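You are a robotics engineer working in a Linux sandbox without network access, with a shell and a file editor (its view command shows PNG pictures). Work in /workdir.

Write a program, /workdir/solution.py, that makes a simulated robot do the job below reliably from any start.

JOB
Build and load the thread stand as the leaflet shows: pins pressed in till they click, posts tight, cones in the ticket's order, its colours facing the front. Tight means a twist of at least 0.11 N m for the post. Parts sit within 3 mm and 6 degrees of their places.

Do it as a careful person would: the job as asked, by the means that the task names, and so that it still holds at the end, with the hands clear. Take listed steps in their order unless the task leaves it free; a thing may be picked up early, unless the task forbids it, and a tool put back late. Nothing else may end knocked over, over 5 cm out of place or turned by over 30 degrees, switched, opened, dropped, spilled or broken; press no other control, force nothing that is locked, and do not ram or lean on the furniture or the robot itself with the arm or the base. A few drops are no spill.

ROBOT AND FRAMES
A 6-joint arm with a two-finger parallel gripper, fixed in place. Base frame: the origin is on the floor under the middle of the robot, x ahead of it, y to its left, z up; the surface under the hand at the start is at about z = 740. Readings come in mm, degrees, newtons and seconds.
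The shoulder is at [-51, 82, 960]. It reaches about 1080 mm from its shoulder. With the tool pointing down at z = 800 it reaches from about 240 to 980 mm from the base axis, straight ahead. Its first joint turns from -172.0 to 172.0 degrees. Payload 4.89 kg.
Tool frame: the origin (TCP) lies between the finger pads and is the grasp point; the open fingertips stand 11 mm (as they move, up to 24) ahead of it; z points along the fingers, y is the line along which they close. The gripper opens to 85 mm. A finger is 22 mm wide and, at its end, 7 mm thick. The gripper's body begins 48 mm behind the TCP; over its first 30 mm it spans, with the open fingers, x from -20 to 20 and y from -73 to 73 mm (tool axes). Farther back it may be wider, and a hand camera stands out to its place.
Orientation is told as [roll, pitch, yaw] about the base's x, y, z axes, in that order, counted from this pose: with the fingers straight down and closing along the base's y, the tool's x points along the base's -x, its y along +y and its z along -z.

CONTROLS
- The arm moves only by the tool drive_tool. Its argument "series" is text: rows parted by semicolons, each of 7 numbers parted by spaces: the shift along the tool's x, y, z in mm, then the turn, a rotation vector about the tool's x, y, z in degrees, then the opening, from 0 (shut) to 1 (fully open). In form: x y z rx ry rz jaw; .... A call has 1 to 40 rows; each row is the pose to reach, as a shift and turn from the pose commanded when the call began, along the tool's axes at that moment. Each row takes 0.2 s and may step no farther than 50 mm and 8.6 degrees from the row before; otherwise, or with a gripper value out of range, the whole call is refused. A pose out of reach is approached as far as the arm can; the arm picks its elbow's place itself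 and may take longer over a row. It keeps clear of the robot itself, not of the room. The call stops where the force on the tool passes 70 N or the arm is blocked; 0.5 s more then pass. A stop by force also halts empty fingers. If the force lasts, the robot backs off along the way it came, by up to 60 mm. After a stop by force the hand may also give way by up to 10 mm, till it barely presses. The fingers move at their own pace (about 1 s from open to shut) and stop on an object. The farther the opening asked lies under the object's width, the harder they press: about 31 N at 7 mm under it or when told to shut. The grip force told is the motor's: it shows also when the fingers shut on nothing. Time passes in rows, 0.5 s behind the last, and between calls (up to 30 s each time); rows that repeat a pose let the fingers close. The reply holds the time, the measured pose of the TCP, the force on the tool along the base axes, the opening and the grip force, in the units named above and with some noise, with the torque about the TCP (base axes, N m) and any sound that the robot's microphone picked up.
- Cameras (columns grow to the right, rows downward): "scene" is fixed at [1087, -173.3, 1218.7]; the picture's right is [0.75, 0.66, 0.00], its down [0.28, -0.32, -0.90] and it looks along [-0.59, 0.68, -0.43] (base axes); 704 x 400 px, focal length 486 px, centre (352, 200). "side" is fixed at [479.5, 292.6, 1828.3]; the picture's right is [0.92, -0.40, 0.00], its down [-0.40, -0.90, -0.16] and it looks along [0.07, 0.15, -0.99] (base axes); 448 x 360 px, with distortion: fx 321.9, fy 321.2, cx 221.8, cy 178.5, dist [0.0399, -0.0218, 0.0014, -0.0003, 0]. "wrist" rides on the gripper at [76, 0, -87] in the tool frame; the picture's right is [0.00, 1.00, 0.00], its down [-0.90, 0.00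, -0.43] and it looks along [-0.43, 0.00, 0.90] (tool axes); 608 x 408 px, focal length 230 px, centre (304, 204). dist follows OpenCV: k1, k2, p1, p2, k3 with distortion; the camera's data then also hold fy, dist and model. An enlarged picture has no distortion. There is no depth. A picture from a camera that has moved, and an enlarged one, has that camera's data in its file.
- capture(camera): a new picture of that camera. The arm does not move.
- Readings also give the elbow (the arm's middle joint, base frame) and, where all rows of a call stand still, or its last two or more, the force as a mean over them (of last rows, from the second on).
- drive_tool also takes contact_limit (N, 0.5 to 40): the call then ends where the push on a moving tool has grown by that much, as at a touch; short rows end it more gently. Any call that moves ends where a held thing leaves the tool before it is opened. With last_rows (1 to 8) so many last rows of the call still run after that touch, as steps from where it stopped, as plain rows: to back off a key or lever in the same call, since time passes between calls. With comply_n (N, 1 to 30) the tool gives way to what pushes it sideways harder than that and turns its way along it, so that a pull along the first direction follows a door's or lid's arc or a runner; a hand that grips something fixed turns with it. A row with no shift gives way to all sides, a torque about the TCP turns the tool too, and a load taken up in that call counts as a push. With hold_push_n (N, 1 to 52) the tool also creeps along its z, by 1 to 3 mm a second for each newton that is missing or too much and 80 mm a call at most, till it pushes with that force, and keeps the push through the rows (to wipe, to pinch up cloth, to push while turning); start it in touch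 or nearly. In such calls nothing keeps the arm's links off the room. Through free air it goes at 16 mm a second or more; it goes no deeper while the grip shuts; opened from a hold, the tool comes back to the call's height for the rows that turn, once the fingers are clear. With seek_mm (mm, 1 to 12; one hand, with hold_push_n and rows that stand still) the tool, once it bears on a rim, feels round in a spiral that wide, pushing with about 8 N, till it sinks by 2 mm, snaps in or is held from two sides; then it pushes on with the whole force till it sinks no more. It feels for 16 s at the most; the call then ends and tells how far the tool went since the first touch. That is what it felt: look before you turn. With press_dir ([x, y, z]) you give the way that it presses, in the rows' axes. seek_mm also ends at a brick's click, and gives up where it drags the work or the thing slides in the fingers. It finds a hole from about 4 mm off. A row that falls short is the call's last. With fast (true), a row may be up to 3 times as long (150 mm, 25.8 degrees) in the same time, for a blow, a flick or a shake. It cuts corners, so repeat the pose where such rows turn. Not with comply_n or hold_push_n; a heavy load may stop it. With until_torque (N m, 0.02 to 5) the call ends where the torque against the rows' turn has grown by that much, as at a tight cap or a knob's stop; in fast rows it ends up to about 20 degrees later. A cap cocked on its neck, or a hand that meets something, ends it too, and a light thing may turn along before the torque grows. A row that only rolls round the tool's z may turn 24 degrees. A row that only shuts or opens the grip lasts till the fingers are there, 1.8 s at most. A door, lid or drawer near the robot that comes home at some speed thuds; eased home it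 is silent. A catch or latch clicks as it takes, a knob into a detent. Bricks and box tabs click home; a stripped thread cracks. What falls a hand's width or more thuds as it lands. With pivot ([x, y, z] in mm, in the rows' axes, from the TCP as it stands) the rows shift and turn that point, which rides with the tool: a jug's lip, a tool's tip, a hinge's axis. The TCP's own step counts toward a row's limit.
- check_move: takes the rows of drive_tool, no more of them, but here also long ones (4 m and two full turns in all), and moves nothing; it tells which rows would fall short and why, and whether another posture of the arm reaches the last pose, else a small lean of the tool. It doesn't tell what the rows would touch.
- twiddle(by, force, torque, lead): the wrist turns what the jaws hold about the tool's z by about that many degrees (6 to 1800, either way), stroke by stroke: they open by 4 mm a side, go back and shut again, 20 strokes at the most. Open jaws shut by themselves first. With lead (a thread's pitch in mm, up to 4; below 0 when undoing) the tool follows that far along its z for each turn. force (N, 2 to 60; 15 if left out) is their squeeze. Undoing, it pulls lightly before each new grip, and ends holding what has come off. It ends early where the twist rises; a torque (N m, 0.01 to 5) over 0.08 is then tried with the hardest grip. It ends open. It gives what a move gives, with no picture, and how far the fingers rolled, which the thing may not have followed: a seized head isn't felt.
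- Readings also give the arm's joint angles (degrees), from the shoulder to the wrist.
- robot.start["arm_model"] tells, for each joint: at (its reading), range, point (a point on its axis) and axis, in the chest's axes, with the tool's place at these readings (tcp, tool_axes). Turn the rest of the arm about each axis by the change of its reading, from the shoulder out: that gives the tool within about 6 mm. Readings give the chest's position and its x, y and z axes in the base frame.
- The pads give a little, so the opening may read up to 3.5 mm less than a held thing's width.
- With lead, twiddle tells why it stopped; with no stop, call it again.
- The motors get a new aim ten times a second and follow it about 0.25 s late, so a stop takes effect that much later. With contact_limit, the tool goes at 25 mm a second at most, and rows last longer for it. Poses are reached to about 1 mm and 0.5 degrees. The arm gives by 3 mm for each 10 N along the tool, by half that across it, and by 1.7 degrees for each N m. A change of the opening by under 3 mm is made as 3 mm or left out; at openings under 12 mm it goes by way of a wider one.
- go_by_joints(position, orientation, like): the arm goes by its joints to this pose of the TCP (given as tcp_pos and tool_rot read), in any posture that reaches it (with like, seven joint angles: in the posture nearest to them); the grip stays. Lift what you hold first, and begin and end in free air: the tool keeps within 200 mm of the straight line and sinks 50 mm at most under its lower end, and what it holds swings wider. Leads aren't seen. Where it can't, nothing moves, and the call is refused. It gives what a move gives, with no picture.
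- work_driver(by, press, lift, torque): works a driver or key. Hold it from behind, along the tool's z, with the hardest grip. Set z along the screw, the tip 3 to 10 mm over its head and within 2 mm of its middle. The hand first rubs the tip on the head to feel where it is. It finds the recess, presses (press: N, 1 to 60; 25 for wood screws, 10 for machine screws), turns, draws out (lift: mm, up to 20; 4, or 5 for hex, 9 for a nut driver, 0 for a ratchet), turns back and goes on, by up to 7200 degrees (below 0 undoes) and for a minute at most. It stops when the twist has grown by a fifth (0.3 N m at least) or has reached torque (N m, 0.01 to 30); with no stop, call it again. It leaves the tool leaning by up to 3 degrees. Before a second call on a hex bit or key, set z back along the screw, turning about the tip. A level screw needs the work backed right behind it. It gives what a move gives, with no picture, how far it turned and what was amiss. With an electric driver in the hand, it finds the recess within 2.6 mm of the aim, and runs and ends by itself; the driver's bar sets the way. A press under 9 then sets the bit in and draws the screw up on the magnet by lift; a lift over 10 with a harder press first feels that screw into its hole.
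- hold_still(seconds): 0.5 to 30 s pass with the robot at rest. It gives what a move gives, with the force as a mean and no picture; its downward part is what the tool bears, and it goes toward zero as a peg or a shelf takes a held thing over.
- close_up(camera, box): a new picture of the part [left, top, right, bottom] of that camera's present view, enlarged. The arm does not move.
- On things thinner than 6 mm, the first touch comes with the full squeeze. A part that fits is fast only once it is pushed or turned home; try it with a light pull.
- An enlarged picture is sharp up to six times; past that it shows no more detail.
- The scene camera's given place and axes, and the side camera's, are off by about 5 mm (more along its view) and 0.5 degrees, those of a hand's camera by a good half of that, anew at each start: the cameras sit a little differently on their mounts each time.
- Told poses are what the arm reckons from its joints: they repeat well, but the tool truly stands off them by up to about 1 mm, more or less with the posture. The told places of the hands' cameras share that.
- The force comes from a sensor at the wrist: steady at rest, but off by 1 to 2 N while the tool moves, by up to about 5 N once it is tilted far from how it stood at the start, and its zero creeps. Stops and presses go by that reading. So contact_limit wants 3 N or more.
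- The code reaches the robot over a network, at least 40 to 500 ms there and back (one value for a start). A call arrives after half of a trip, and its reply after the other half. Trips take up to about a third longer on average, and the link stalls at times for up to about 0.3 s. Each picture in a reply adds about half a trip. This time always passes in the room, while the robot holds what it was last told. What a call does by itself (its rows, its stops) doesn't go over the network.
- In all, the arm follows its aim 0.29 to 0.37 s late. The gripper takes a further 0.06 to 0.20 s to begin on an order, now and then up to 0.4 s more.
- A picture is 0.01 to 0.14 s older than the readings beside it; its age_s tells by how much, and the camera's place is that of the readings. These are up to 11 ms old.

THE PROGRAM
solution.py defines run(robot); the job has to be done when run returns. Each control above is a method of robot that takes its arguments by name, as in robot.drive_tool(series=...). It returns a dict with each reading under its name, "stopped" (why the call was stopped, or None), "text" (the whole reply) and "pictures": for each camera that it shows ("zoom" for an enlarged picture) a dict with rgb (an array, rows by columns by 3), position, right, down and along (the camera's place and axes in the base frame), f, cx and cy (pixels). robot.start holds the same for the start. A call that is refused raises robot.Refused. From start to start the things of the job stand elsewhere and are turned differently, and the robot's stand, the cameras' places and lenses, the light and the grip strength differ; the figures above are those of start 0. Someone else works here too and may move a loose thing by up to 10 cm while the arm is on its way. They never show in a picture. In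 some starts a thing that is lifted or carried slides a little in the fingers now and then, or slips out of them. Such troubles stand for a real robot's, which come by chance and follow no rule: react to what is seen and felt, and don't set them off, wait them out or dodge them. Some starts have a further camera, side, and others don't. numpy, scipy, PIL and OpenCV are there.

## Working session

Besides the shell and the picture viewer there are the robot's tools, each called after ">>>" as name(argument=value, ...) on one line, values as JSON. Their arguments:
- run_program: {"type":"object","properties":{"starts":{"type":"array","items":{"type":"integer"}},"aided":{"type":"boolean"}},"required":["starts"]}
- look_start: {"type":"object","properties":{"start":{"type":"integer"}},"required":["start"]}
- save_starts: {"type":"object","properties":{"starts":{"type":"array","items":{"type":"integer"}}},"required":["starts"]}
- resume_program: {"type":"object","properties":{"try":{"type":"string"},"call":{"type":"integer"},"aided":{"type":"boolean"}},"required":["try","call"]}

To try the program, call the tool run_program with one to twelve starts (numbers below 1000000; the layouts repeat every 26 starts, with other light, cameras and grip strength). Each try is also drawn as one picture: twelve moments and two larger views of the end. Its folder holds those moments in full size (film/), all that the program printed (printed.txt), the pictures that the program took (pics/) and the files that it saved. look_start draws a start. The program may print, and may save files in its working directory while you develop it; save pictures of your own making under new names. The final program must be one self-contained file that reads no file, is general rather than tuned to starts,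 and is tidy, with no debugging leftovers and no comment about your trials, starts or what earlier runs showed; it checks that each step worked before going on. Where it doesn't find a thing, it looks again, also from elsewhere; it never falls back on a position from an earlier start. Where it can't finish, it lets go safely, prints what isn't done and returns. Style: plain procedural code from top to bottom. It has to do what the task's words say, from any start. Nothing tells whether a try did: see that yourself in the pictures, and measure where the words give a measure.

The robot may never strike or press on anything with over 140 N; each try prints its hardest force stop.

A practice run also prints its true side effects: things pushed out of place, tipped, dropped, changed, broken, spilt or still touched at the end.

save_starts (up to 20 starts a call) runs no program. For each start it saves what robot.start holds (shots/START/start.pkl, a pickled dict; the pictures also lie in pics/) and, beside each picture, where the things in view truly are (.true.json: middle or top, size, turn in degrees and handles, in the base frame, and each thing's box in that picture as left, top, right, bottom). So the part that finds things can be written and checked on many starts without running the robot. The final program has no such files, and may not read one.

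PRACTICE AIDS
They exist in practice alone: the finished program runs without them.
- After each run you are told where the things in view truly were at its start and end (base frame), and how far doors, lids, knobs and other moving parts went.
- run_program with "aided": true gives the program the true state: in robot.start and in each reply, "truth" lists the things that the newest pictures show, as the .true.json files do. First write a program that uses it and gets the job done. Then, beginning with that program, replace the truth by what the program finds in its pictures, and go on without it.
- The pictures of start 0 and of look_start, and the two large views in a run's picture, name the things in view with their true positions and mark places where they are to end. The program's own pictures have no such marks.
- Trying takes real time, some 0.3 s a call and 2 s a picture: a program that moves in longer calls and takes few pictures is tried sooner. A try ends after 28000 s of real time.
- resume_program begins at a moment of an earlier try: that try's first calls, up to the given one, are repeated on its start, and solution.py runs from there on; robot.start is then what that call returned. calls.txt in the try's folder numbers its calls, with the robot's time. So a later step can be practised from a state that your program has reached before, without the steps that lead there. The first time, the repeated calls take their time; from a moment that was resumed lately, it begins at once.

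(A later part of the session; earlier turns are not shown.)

View /workdir/pics/a.png

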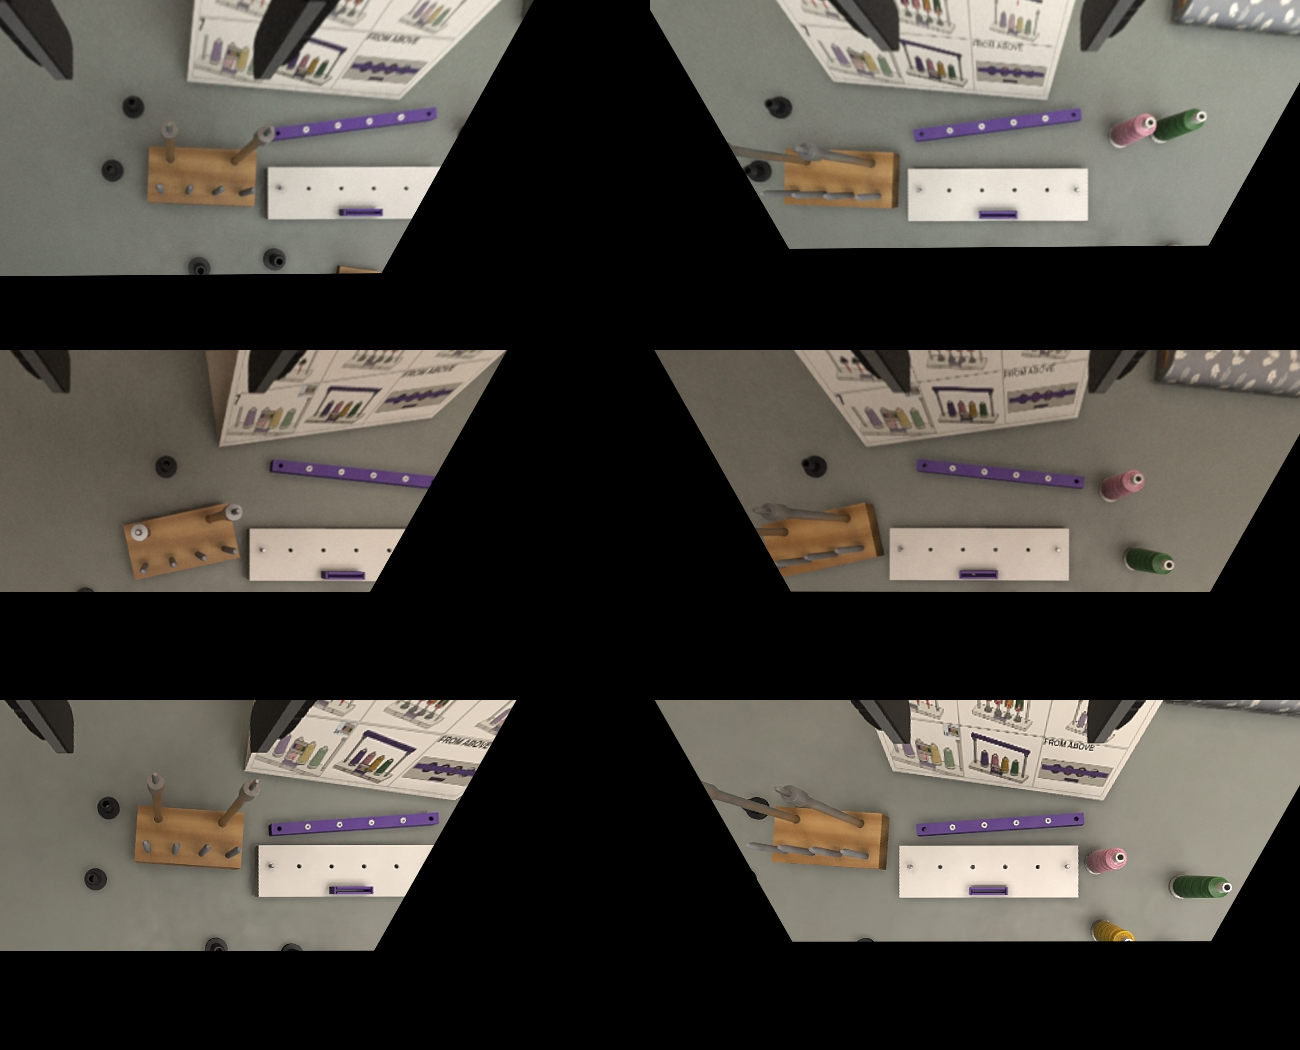

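```bash
cd /workdir && ls && ls dev runs && cat dev/lib0.py && cat dev/tri.py
```

```text
dev
m.py
mont.py
pics
pr.sh
runs
shots
solution.py
start0
tab.py
dev:
e1.py
e2.py
e3.py
e4.py
e5.py
e6.py
e7.py
e8.py
lib0.py
tri.py

runs:
002_start0
004_start0
005_start0
006_start0
007_start0
008_start0
009_start0
010_start0
011_start0
011_start1
011_start10
011_start12
011_start14
011_start15
011_start2
011_start3
011_start4
011_start5
011_start7
011_start9
import numpy as np, cv2, time, pickle
from scipy.spatial.transform import Rotation as Rot
R0 = np.diag([-1.0, 1.0, -1.0])
def rot(yaw, pitch=0.0, roll=0.0):
    return Rot.from_euler("xyz", [roll, pitch, yaw], degrees=True).as_matrix() @ R0
def tilt(yaw, t):
    "hand at yaw, then tilted so that fingers point forward (away from camera side) by t"
    return rot(yaw) @ Rot.from_euler("y", -t, degrees=True).as_matrix()
class S: pass
def init(robot):
    S.robot = robot; S.r = robot.start; S.jaw = min(1.0, robot.start["grip_width"]/85); sync()
def pose(r):
    a = r["tool_rot"]
    return np.array(r["tcp_pos"], float), rot(a[2], a[1], a[0])
def sync():
    S.p, S.R = pose(S.r)
def show(r, tag=""):
    print(tag, {k: r[k] for k in ("clock","tcp_pos","tool_rot","force","torque","grip_width","grasp_force","stopped") if k in r}, list(r.get("pictures",{}).keys()), [l for l in r["text"].split("\n") if l.split(":")[0] not in ("clock","tcp_pos","tool_rot","force","torque","grip_width","grasp_force","joint angles","elbow","chest position","chest axes")])
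def drive(rows, tag="", **kw):
    txt = "; ".join(" ".join("%.3f" % v for v in row) for row in rows)
    S.r = S.robot.drive_tool(series=txt, **kw)
    if tag: show(S.r, tag)
    return S.r
def move(p=None, R=None, jaw=None, step=40.0, astep=8.0, hold=2, tag="", **kw):
    p = S.p if p is None else np.array(p, float)
    R = S.R if R is None else R
    jaw = S.jaw if jaw is None else jaw
    while True:
        d = S.R.T @ (p - S.p); w = Rot.from_matrix(S.R.T @ R).as_rotvec(degrees=True)
        n = max(1, int(np.ceil(max(np.linalg.norm(d)/step, np.linalg.norm(w)/astep))))
        m = min(n, 40-hold)
        rows = [list(d*k/n)+list(w*k/n)+[jaw] for k in range(1, m+1)]
        if m == n: rows += [rows[-1]]*hold
        r = drive(rows, tag, **kw); S.jaw = jaw
        if r["stopped"]:
            sync(); return r
        S.p = S.p + S.R @ d*m/n; S.R = S.R @ Rot.from_rotvec(w*m/n, degrees=True).as_matrix()
        if m == n: return r
def proj(pic, P):
    d = np.array(P, float) - np.array(pic["position"])
    z = d @ np.array(pic["along"])
    return np.stack([pic["cx"] + pic["f"]*(d @ np.array(pic["right"]))/z, pic["cy"] + pic["f"]*(d @ np.array(pic["down"]))/z], -1)
def wristcam():
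    p, R = pose(S.r)
    return dict(position=p+R@[76,0,-87], right=R@[0,1,0], down=R@[-0.9028,0,-0.4301], along=R@[-0.4301,0,0.9028], f=230., cx=304., cy=204.)
def zoom(P, k=4, cam="wrist"):
    c = wristcam() if cam=="wrist" else S.robot.start["pictures"][cam]
    u, v = proj(c, P)
    W,H = 2*c["cx"], 2*c["cy"]
    u = np.clip(u, W/2/k, W-W/2/k); v = np.clip(v, H/2/k, H-H/2/k)
    r = S.robot.close_up(camera=cam, box=[int(round(x)) for x in (u-W/2/k, v-H/2/k, u+W/2/k, v+H/2/k)])
    return r["pictures"]["zoom"]
def truth(name):
    return [t for t in S.robot.start["truth"] if t["name"]==name]
def uv(a):
    return np.array([np.cos(np.radians(a)), np.sin(np.radians(a)), 0.0])
def stretch(p, R):
    W = np.array(p) - 242*R[:,2] - [60,0,960]
    a = np.arctan2(W[1],W[0]) - np.arcsin(134/np.hypot(W[0],W[1]))
    n = np.array([-np.sin(a),np.cos(a),0]); d = np.cross(n,R[:,2]); d/=np.linalg.norm(d)
    return np.linalg.norm(W+100*d-134*n)
def jawmm(w): return w/85
def grip(w=0, tag="grip"):
    r = drive([[0,0,0,0,0,0,w/85]], tag); S.jaw=w/85; return r
def still(n=3, tag="", **kw):
    return drive([[0,0,0,0,0,0,S.jaw]]*n, tag, **kw)
def tr(name):
    r = S.robot.capture(camera="scene")
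    print([ (t["centre"],t["yaw"],t["tilt"],t["foot_top_z"]) for t in r["truth"] if t["name"]==name])
B = np.array([593.3, 523.4, 758]); U = uv(-45.02); V = uv(44.98)
def go(p=None, R=None, jaw=None, tag="", fine=False, **kw):
    sync()
    p = S.p if p is None else np.array(p, float); R = S.R if R is None else R
    r = move(p, R, jaw, tag=tag, **kw)
    if fine:
        for i in range(2):
            sync(); r = move(p, R, tag=tag and tag+" fine", hold=1)
    return r
def tw(tag, **kw):
    S.r = S.robot.twiddle(**kw); show(S.r, tag); S.jaw = S.r["grip_width"]/85; sync()
B[2] = 760
def lean_for(P, z):
    yaw = np.degrees(np.arctan2(P[1],P[0]-60))-8
    for t in range(0,30,2):
        if stretch([P[0],P[1],z], tilt(yaw,t))<808: break
    return yaw, t
def go(p=None, R=None, jaw=None, tag="", fine=False, **kw):
    r = move(p, R, jaw, tag=tag, **kw)
    if not r["stopped"] and not kw.get("hold_push_n"):
        m, M = pose(r); want = S.p.copy()
        if np.linalg.norm(m-S.p) > 1.0 and np.linalg.norm(r["force"])<4:
            S.p = m; r = move(want, tag=tag and tag+" fix")
    return r
def rel(w):
    grip(w, "open"); sync()
import json, numpy as np, cv2
def load(f):
    d=json.load(open(f+'.json')); d={k:(np.array(v) if isinstance(v,list) else v) for k,v in d.items()}
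    d['rgb']=cv2.imread(f+'.png')[:,:,::-1].copy(); return d
def ray(c,u,v):
    r=c['along']+c['right']*(u-c['cx'])/c['f']+c['down']*(v-c['cy'])/c['f']; return r/np.linalg.norm(r)
def onz(c,u,v,z):
    r=ray(c,u,v); return c['position']+r*(z-c['position'][2])/r[2]
def tri(*obs):
    A=np.zeros((3,3));b=np.zeros(3)
    for c,u,v in obs:
        r=ray(c,u,v);M=np.eye(3)-np.outer(r,r);A+=M;b+=M@c['position']
    return np.linalg.solve(A,b)
```

```bash
cd /workdir && cat dev/e6.py && cat dev/e8.py && cat m.py pr.sh && ls runs/011_start0 runs/011_start0/pics
```

```text
def xy(P, z): return np.array([P[0],P[1],z])
def run(robot):
    init(robot)
    pins = [np.array(t["centre"]) for t in truth("spool pin")]
    for pin, s in zip(pins[::-1], (93, 31, -31, -93)):
        go(xy(pin,880), rot(26), jaw=.4)
        go(xy(pin,812)); grip(0)
        go(xy(pin,900), step=20)
        H = B+U*s
        go(xy(H,900), rot(45)); go(xy(H,822))
        go(xy(H,800), step=2, contact_limit=8, tag="touch")
        still(12, "push", hold_push_n=26)
        rel(34); go(xy(H,880))
    tr("spool pin")
    posts = [np.array(t["centre"]) for t in truth("post")][::-1]
    for post, s in zip(posts, (148,-148)):
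        yaw, t = lean_for(post, 945)
        go(S.p*[1,1,0]+[0,0,965]); go(xy(post,945), tilt(yaw,t), jaw=.5); go(xy(post,888)); grip(0)
        go(xy(post,930), step=10); H = B+U*s
        go(xy(H,935), tilt(45,t)); go(xy(H,920))
        go(xy(H,900), step=1, contact_limit=4, tag="touch")
        if t:
            rel(42); go(xy(H,909), rot(45)); 
        for i in range(4):
            tw("tw", by=1800, lead=1.25, torque=0.2)
            if S.r["stopped"]: break
        go(jaw=.5); go(xy(H,965)); go(R=rot(45))
    tr("post")
    seats = [np.array(t["centre"]) for t in truth("cone seat")]
    for seat, s, y in zip(seats, (93,31,-31,-93), (90,90,0,0)):
        go(S.p*[1,1,0]+[0,0,965]); go(xy(seat,965), rot(45), jaw=.55); go(xy(seat,769)); grip(0); zoom(S.p-[0,0,25], 4)
        go(xy(seat,965)); H = B+U*s
        go(xy(H,965), rot(y)); go(xy(H,852)); zoom(S.p-[0,0,25], 4); zoom(S.p-[0,0,25], 5, "scene")
        go(xy(H,780), step=4, contact_limit=4, tag="touch")
        zoom(S.p+[0,0,45], 3, "scene")
        rel(36); go(xy(H,965))
    tr("cone seat")
    cones = [np.array(t["centre"]) for t in truth("embroidery cone")]
    for cone, s, y in zip(cones, (-93,-31,31,93), (0,0,90,90)):
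        go(S.p*[1,1,0]+[0,0,965]); yaw, t = lean_for(cone, 900); print(yaw,t)
        go(xy(cone,900)-uv(yaw)*10, tilt(yaw,t), jaw=.7); go(xy(cone,860)); go(xy(cone,812)); grip(25); zoom(S.p-[0,0,45], 3)
        go(xy(cone,900)); H = B+U*s
        go(xy(B-V*100+U*250,940), tilt(y,t)); go(xy(H-V*100,940)); go(xy(H,940)); go(xy(H,896)); zoom(S.p-[0,0,45], 3); zoom(S.p-[0,0,25], 4, "scene")
        go(xy(H,825), step=4, contact_limit=4, tag="touch")
        zoom(S.p+[0,0,25], 3, "scene")
        rel(50); go(xy(H,965))
    tr("embroidery cone")
    rail = truth("guide rail")[0]; P = np.array(rail["centre"])
    go(xy(P,965), rot(rail["yaw"]), jaw=.45); go(xy(P,766)); grip(0); zoom(S.p, 1.2)
    go(xy(P,965)); go(xy(B,965), rot(-45.02)); robot.capture(camera="wrist"); go(xy(B,955)); zoom(B+U*148+[0,0,165], 6); zoom(B+[0,0,160], 3, "scene")
    go(xy(B,925), step=2, contact_limit=4, tag="touch")
    rel(40); go(xy(B,1000)); tr("guide rail"); zoom(B+[0,0,100], 2.5, "scene")
def xy(P, z): return np.array([P[0],P[1],z])
def run(robot):
    init(robot)
    az = np.degrees(np.arctan2(S.p[1], S.p[0]-60))
    go(xy(S.p,1090)); go(xy(uv(az)*640+[60,0,0],1090), rot(az), jaw=1); robot.capture(camera="wrist")
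    rail = np.array(truth("guide rail")[0]["centre"]); Bc = rail - uv(45)*115
    for u,v in ((-380,-170),(-380,0),(0,0),(0,-170),(330,-170),(330,0)):
        p = xy(Bc+uv(-45)*u+uv(45)*(v+76),1060)
        while stretch(p, rot(45))>800: p[:2] -= 10*(p[:2]-[60,0])/np.linalg.norm(p[:2]-[60,0])
        go(p, rot(45)); robot.capture(camera="wrist")
    pickle.dump(robot.start["truth"], open("truth.pkl","wb"))
import sys, cv2, numpy as np
# usage: m.py out cols scale files...
out, cols, sc = sys.argv[1], int(sys.argv[2]), float(sys.argv[3])
ims=[cv2.imread(f) for f in sys.argv[4:]]
H=max(i.shape[0] for i in ims); W=max(i.shape[1] for i in ims)
o=[]
for f,i in zip(sys.argv[4:],ims):
    c=np.zeros((H,W,3),np.uint8); c[:i.shape[0],:i.shape[1]]=i
    c=cv2.resize(c,None,fx=sc,fy=sc,interpolation=cv2.INTER_AREA)
    cv2.putText(c,f.split('/')[-1][:-4],(3,14),0,0.45,(0,255,255),1); o.append(c)
while len(o)%cols: o.append(o[0]*0)
cv2.imwrite(out,np.vstack([np.hstack(o[i:i+cols]) for i in range(0,len(o),cols)]))
#!/bin/bash
# compact print of the latest (or given) run
D=${1:-$(ls -d runs/* | tail -1)}
sed -e "s/, *\"joints allow[^\"]*\"//; s/\"joints allow[^\"]*\",* *//; s/'//g; s/grip_width/w/; s/grasp_force/gf/; s/tcp_pos/p/; s/tool_rot/r/; s/stopped: None//; s/\[\] //" $D/printed.txt | sed -e 's/, "*stopped in row[^]]*\]$/]/' | cut -c1-${2:-420}
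runs/011_start0:
calls.txt
film
film.png
pics
printed.txt
solution.py
truth.pkl

runs/011_start0/pics:
000_scene.json
000_scene.png
000_side.json
000_side.png
000_wrist.json
000_wrist.png
003_wrist.json
003_wrist.png
006_wrist.json
006_wrist.png
008_wrist.json
008_wrist.png
011_wrist.json
011_wrist.png
013_wrist.json
013_wrist.png
017_wrist.json
017_wrist.png
019_wrist.json
019_wrist.png
```

View /workdir/start0/pics/000_scene.png

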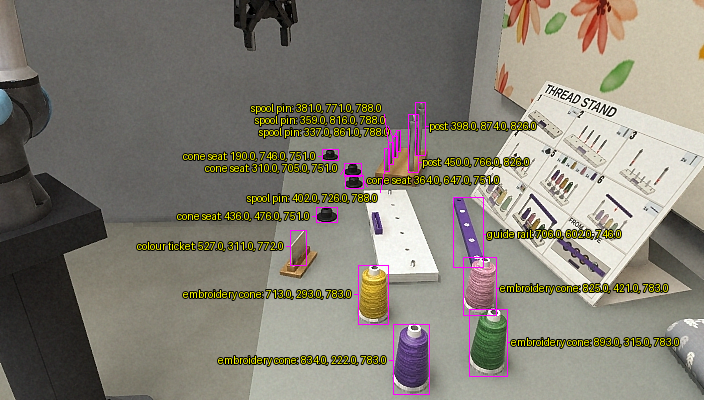

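```bash
cd /workdir && python3 m.py /tmp/a.png 3 1 runs/011_start0/pics/0{03,06,08,11,13,17}_wrist.png && ls pics | head -50
```

```text
a.png
b.png
m_scene0.png
m_scene1.png
m_wrist0.png
```

View /tmp/a.png

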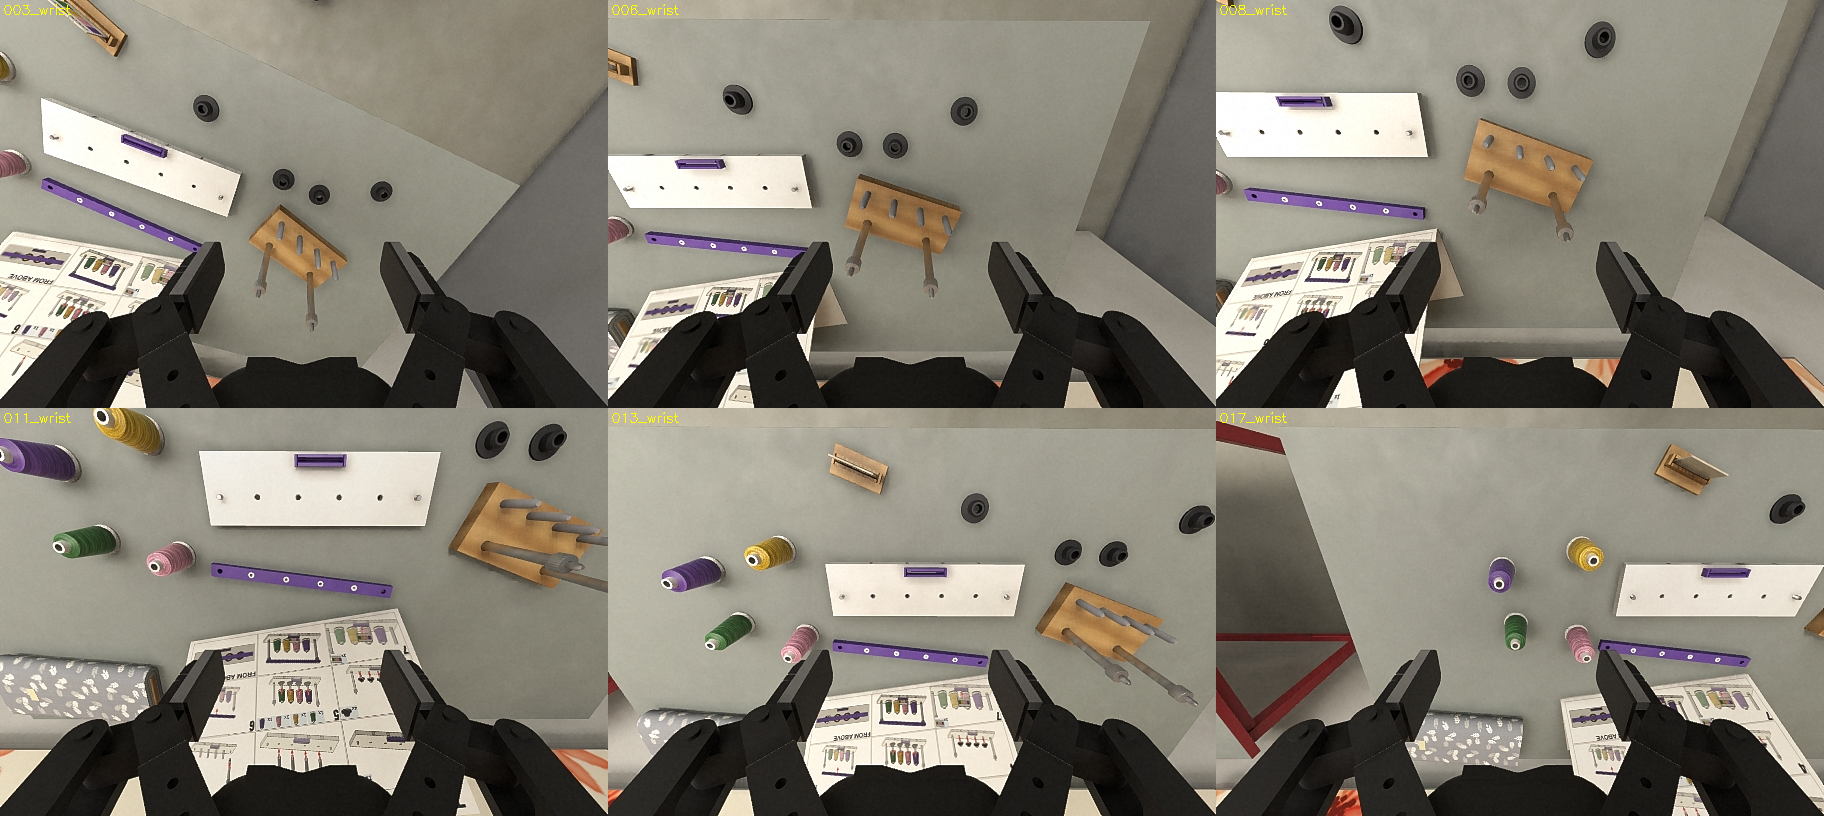

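```bash
cd /workdir && ls runs/005_start0/pics/*.png runs/009_start0/pics/*.png runs/007_start0/pics/*.png runs/006_start0/pics/*.png runs/010_start0/pics/*.png | sed 's/runs.//; s/_start0.pics//' | tr '\n' ' '; python3 m.py /tmp/a.png 4 0.75 $(ls runs/005_start0/pics/*zoom.png | tail -16)
```

```text
005/000_scene.png 005/000_side.png 005/000_wrist.png 005/005_zoom.png 005/008_zoom.png 005/010_zoom.png 005/013_zoom.png 005/015_zoom.png 005/018_zoom.png 005/020_zoom.png 005/023_zoom.png 005/025_zoom.png 005/028_zoom.png 005/032_wrist.png 005/033_zoom.png 005/034_zoom.png 005/036_zoom.png 005/040_wrist.png 005/041_zoom.png 005/044_zoom.png 005/048_zoom.png 005/050_zoom.png 005/055_zoom.png 005/058_zoom.png 005/062_zoom.png 005/063_zoom.png 006/000_scene.png 006/000_side.png 006/000_wrist.png 006/005_zoom.png 006/007_zoom.png 006/008_zoom.png 006/012_zoom.png 006/013_zoom.png 006/015_zoom.png 006/024_zoom.png 006/029_scene.png 006/034_zoom.png 006/036_zoom.png 006/037_zoom.png 006/041_zoom.png 006/042_zoom.png 006/044_zoom.png 006/049_zoom.png 006/054_scene.png 007/000_scene.png 007/000_side.png 007/000_wrist.png 007/007_zoom.png 007/010_zoom.png 007/011_zoom.png 007/017_zoom.png 007/018_zoom.png 007/021_zoom.png 007/023_scene.png 007/026_scene.png 007/027_zoom.png 007/030_scene.png 007/033_scene.png 007/034_zoom.png 007/042_zoom.png 007/044_zoom.png 007/045_zoom.png 007/048_scene.png 007/053_zoom.png 007/054_zoom.png 007/057_zoom.png 007/059_scene.png 007/062_scene.png 007/063_zoom.png 009/000_scene.png 009/000_side.png 009/000_wrist.png 009/068_scene.png 009/109_scene.png 009/114_zoom.png 009/118_zoom.png 009/119_zoom.png 009/121_zoom.png 009/131_zoom.png 009/137_zoom.png 009/138_zoom.png 009/140_zoom.png 009/147_zoom.png 009/152_zoom.png 009/153_zoom.png 009/155_zoom.png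 009/164_zoom.png 009/170_zoom.png 009/171_zoom.png 009/173_zoom.png 009/177_scene.png 009/184_zoom.png 009/192_zoom.png 009/193_zoom.png 009/196_zoom.png 009/204_zoom.png 009/210_zoom.png 009/211_zoom.png 009/213_zoom.png 009/223_zoom.png 009/229_zoom.png 009/230_zoom.png 009/232_zoom.png 009/242_zoom.png 009/250_zoom.png 009/251_zoom.png 009/253_zoom.png 009/256_scene.png 009/261_zoom.png 009/265_wrist.png 009/267_zoom.png 009/268_zoom.png 009/272_scene.png 009/273_zoom.png 010/204_scene.png 010/206_scene.png 010/211_scene.png 010/212_zoom.png 
```

View /tmp/a.png

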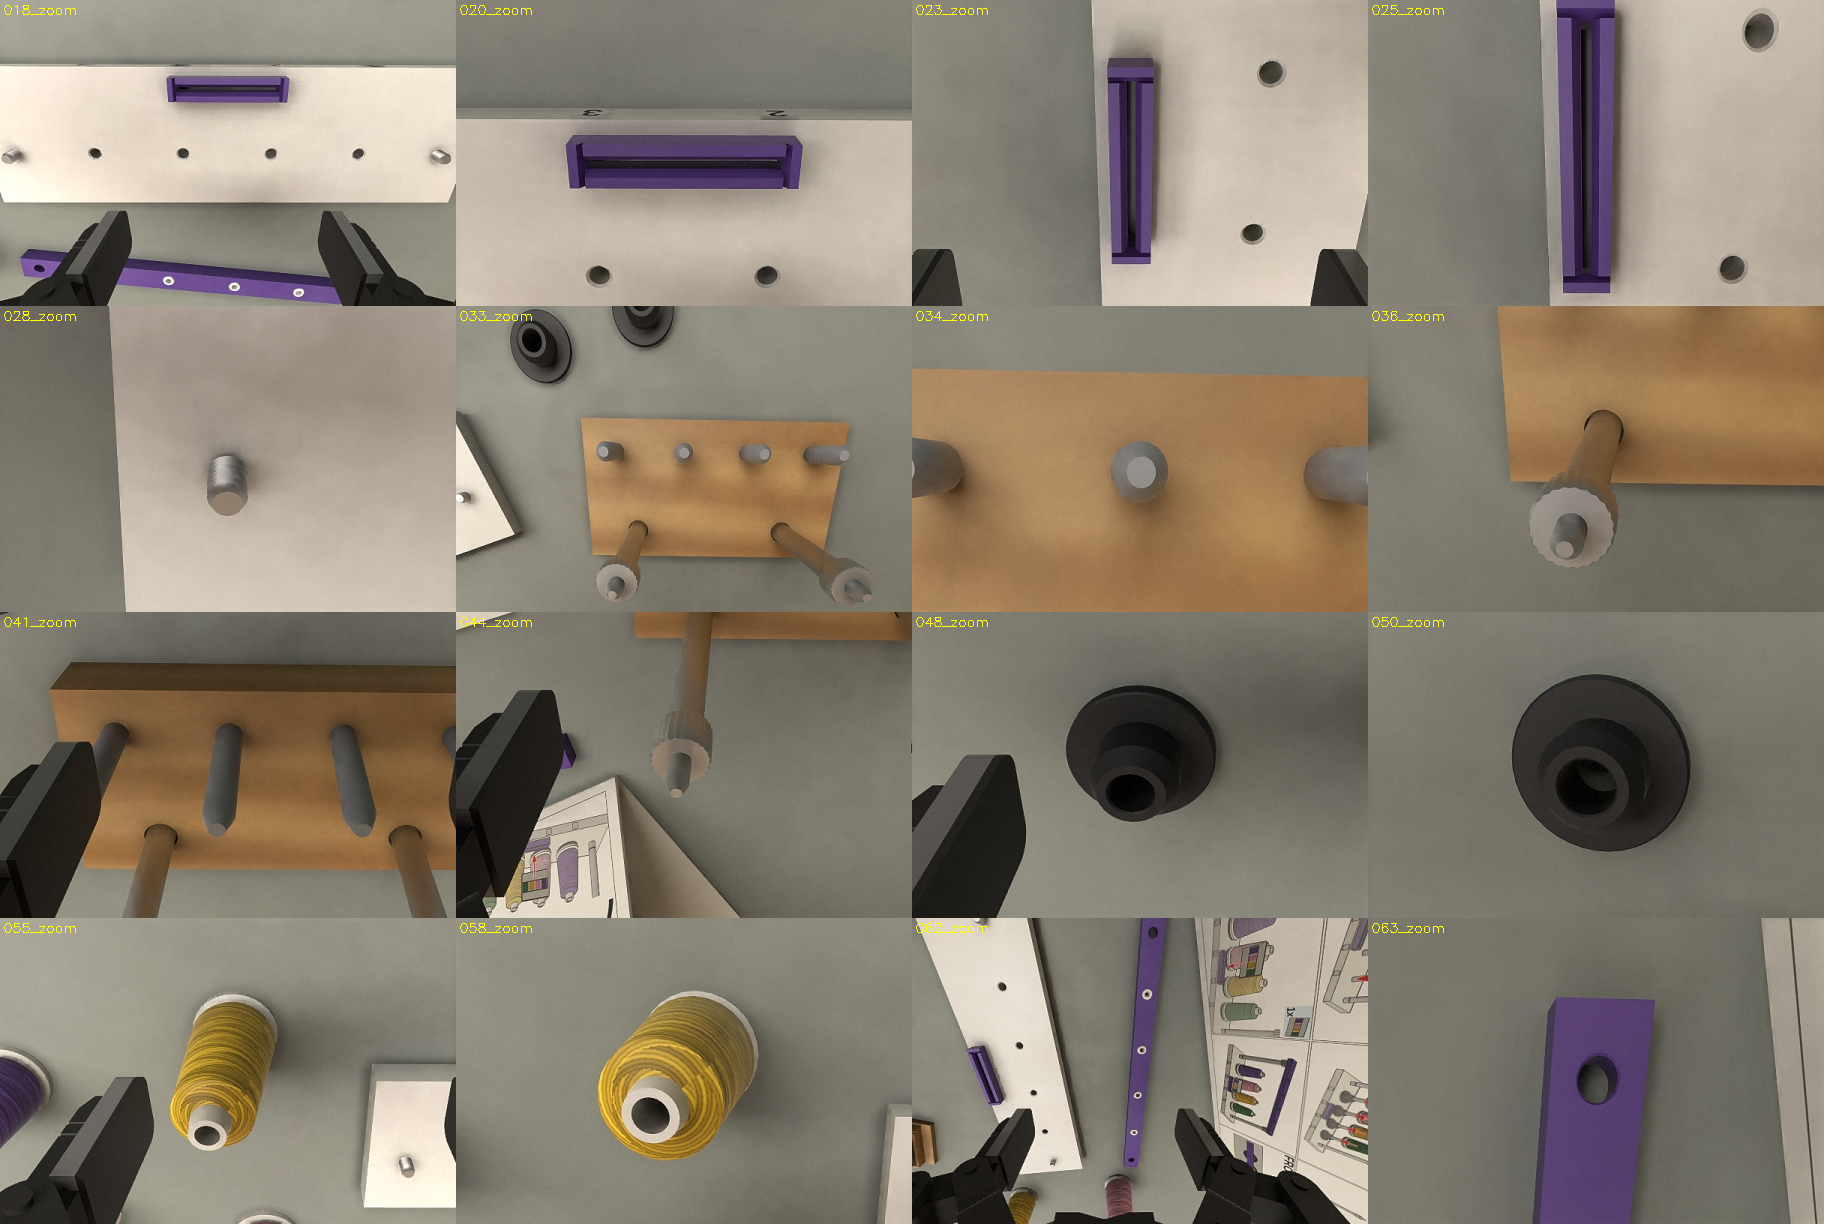

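```bash
cd /workdir && python3 m.py /tmp/a.png 4 0.75 runs/006_start0/pics/{005,007,008,012,013,015}_zoom.png runs/007_start0/pics/{007,010,011,017,018,021}_zoom.png runs/009_start0/pics/{114,118,184,192}_zoom.png runs/009_start0/pics/{261,267}_zoom.png runs/009_start0/pics/265_wrist.png runs/004_start0/pics/024_zoom.png
```

```text
(no output)
```

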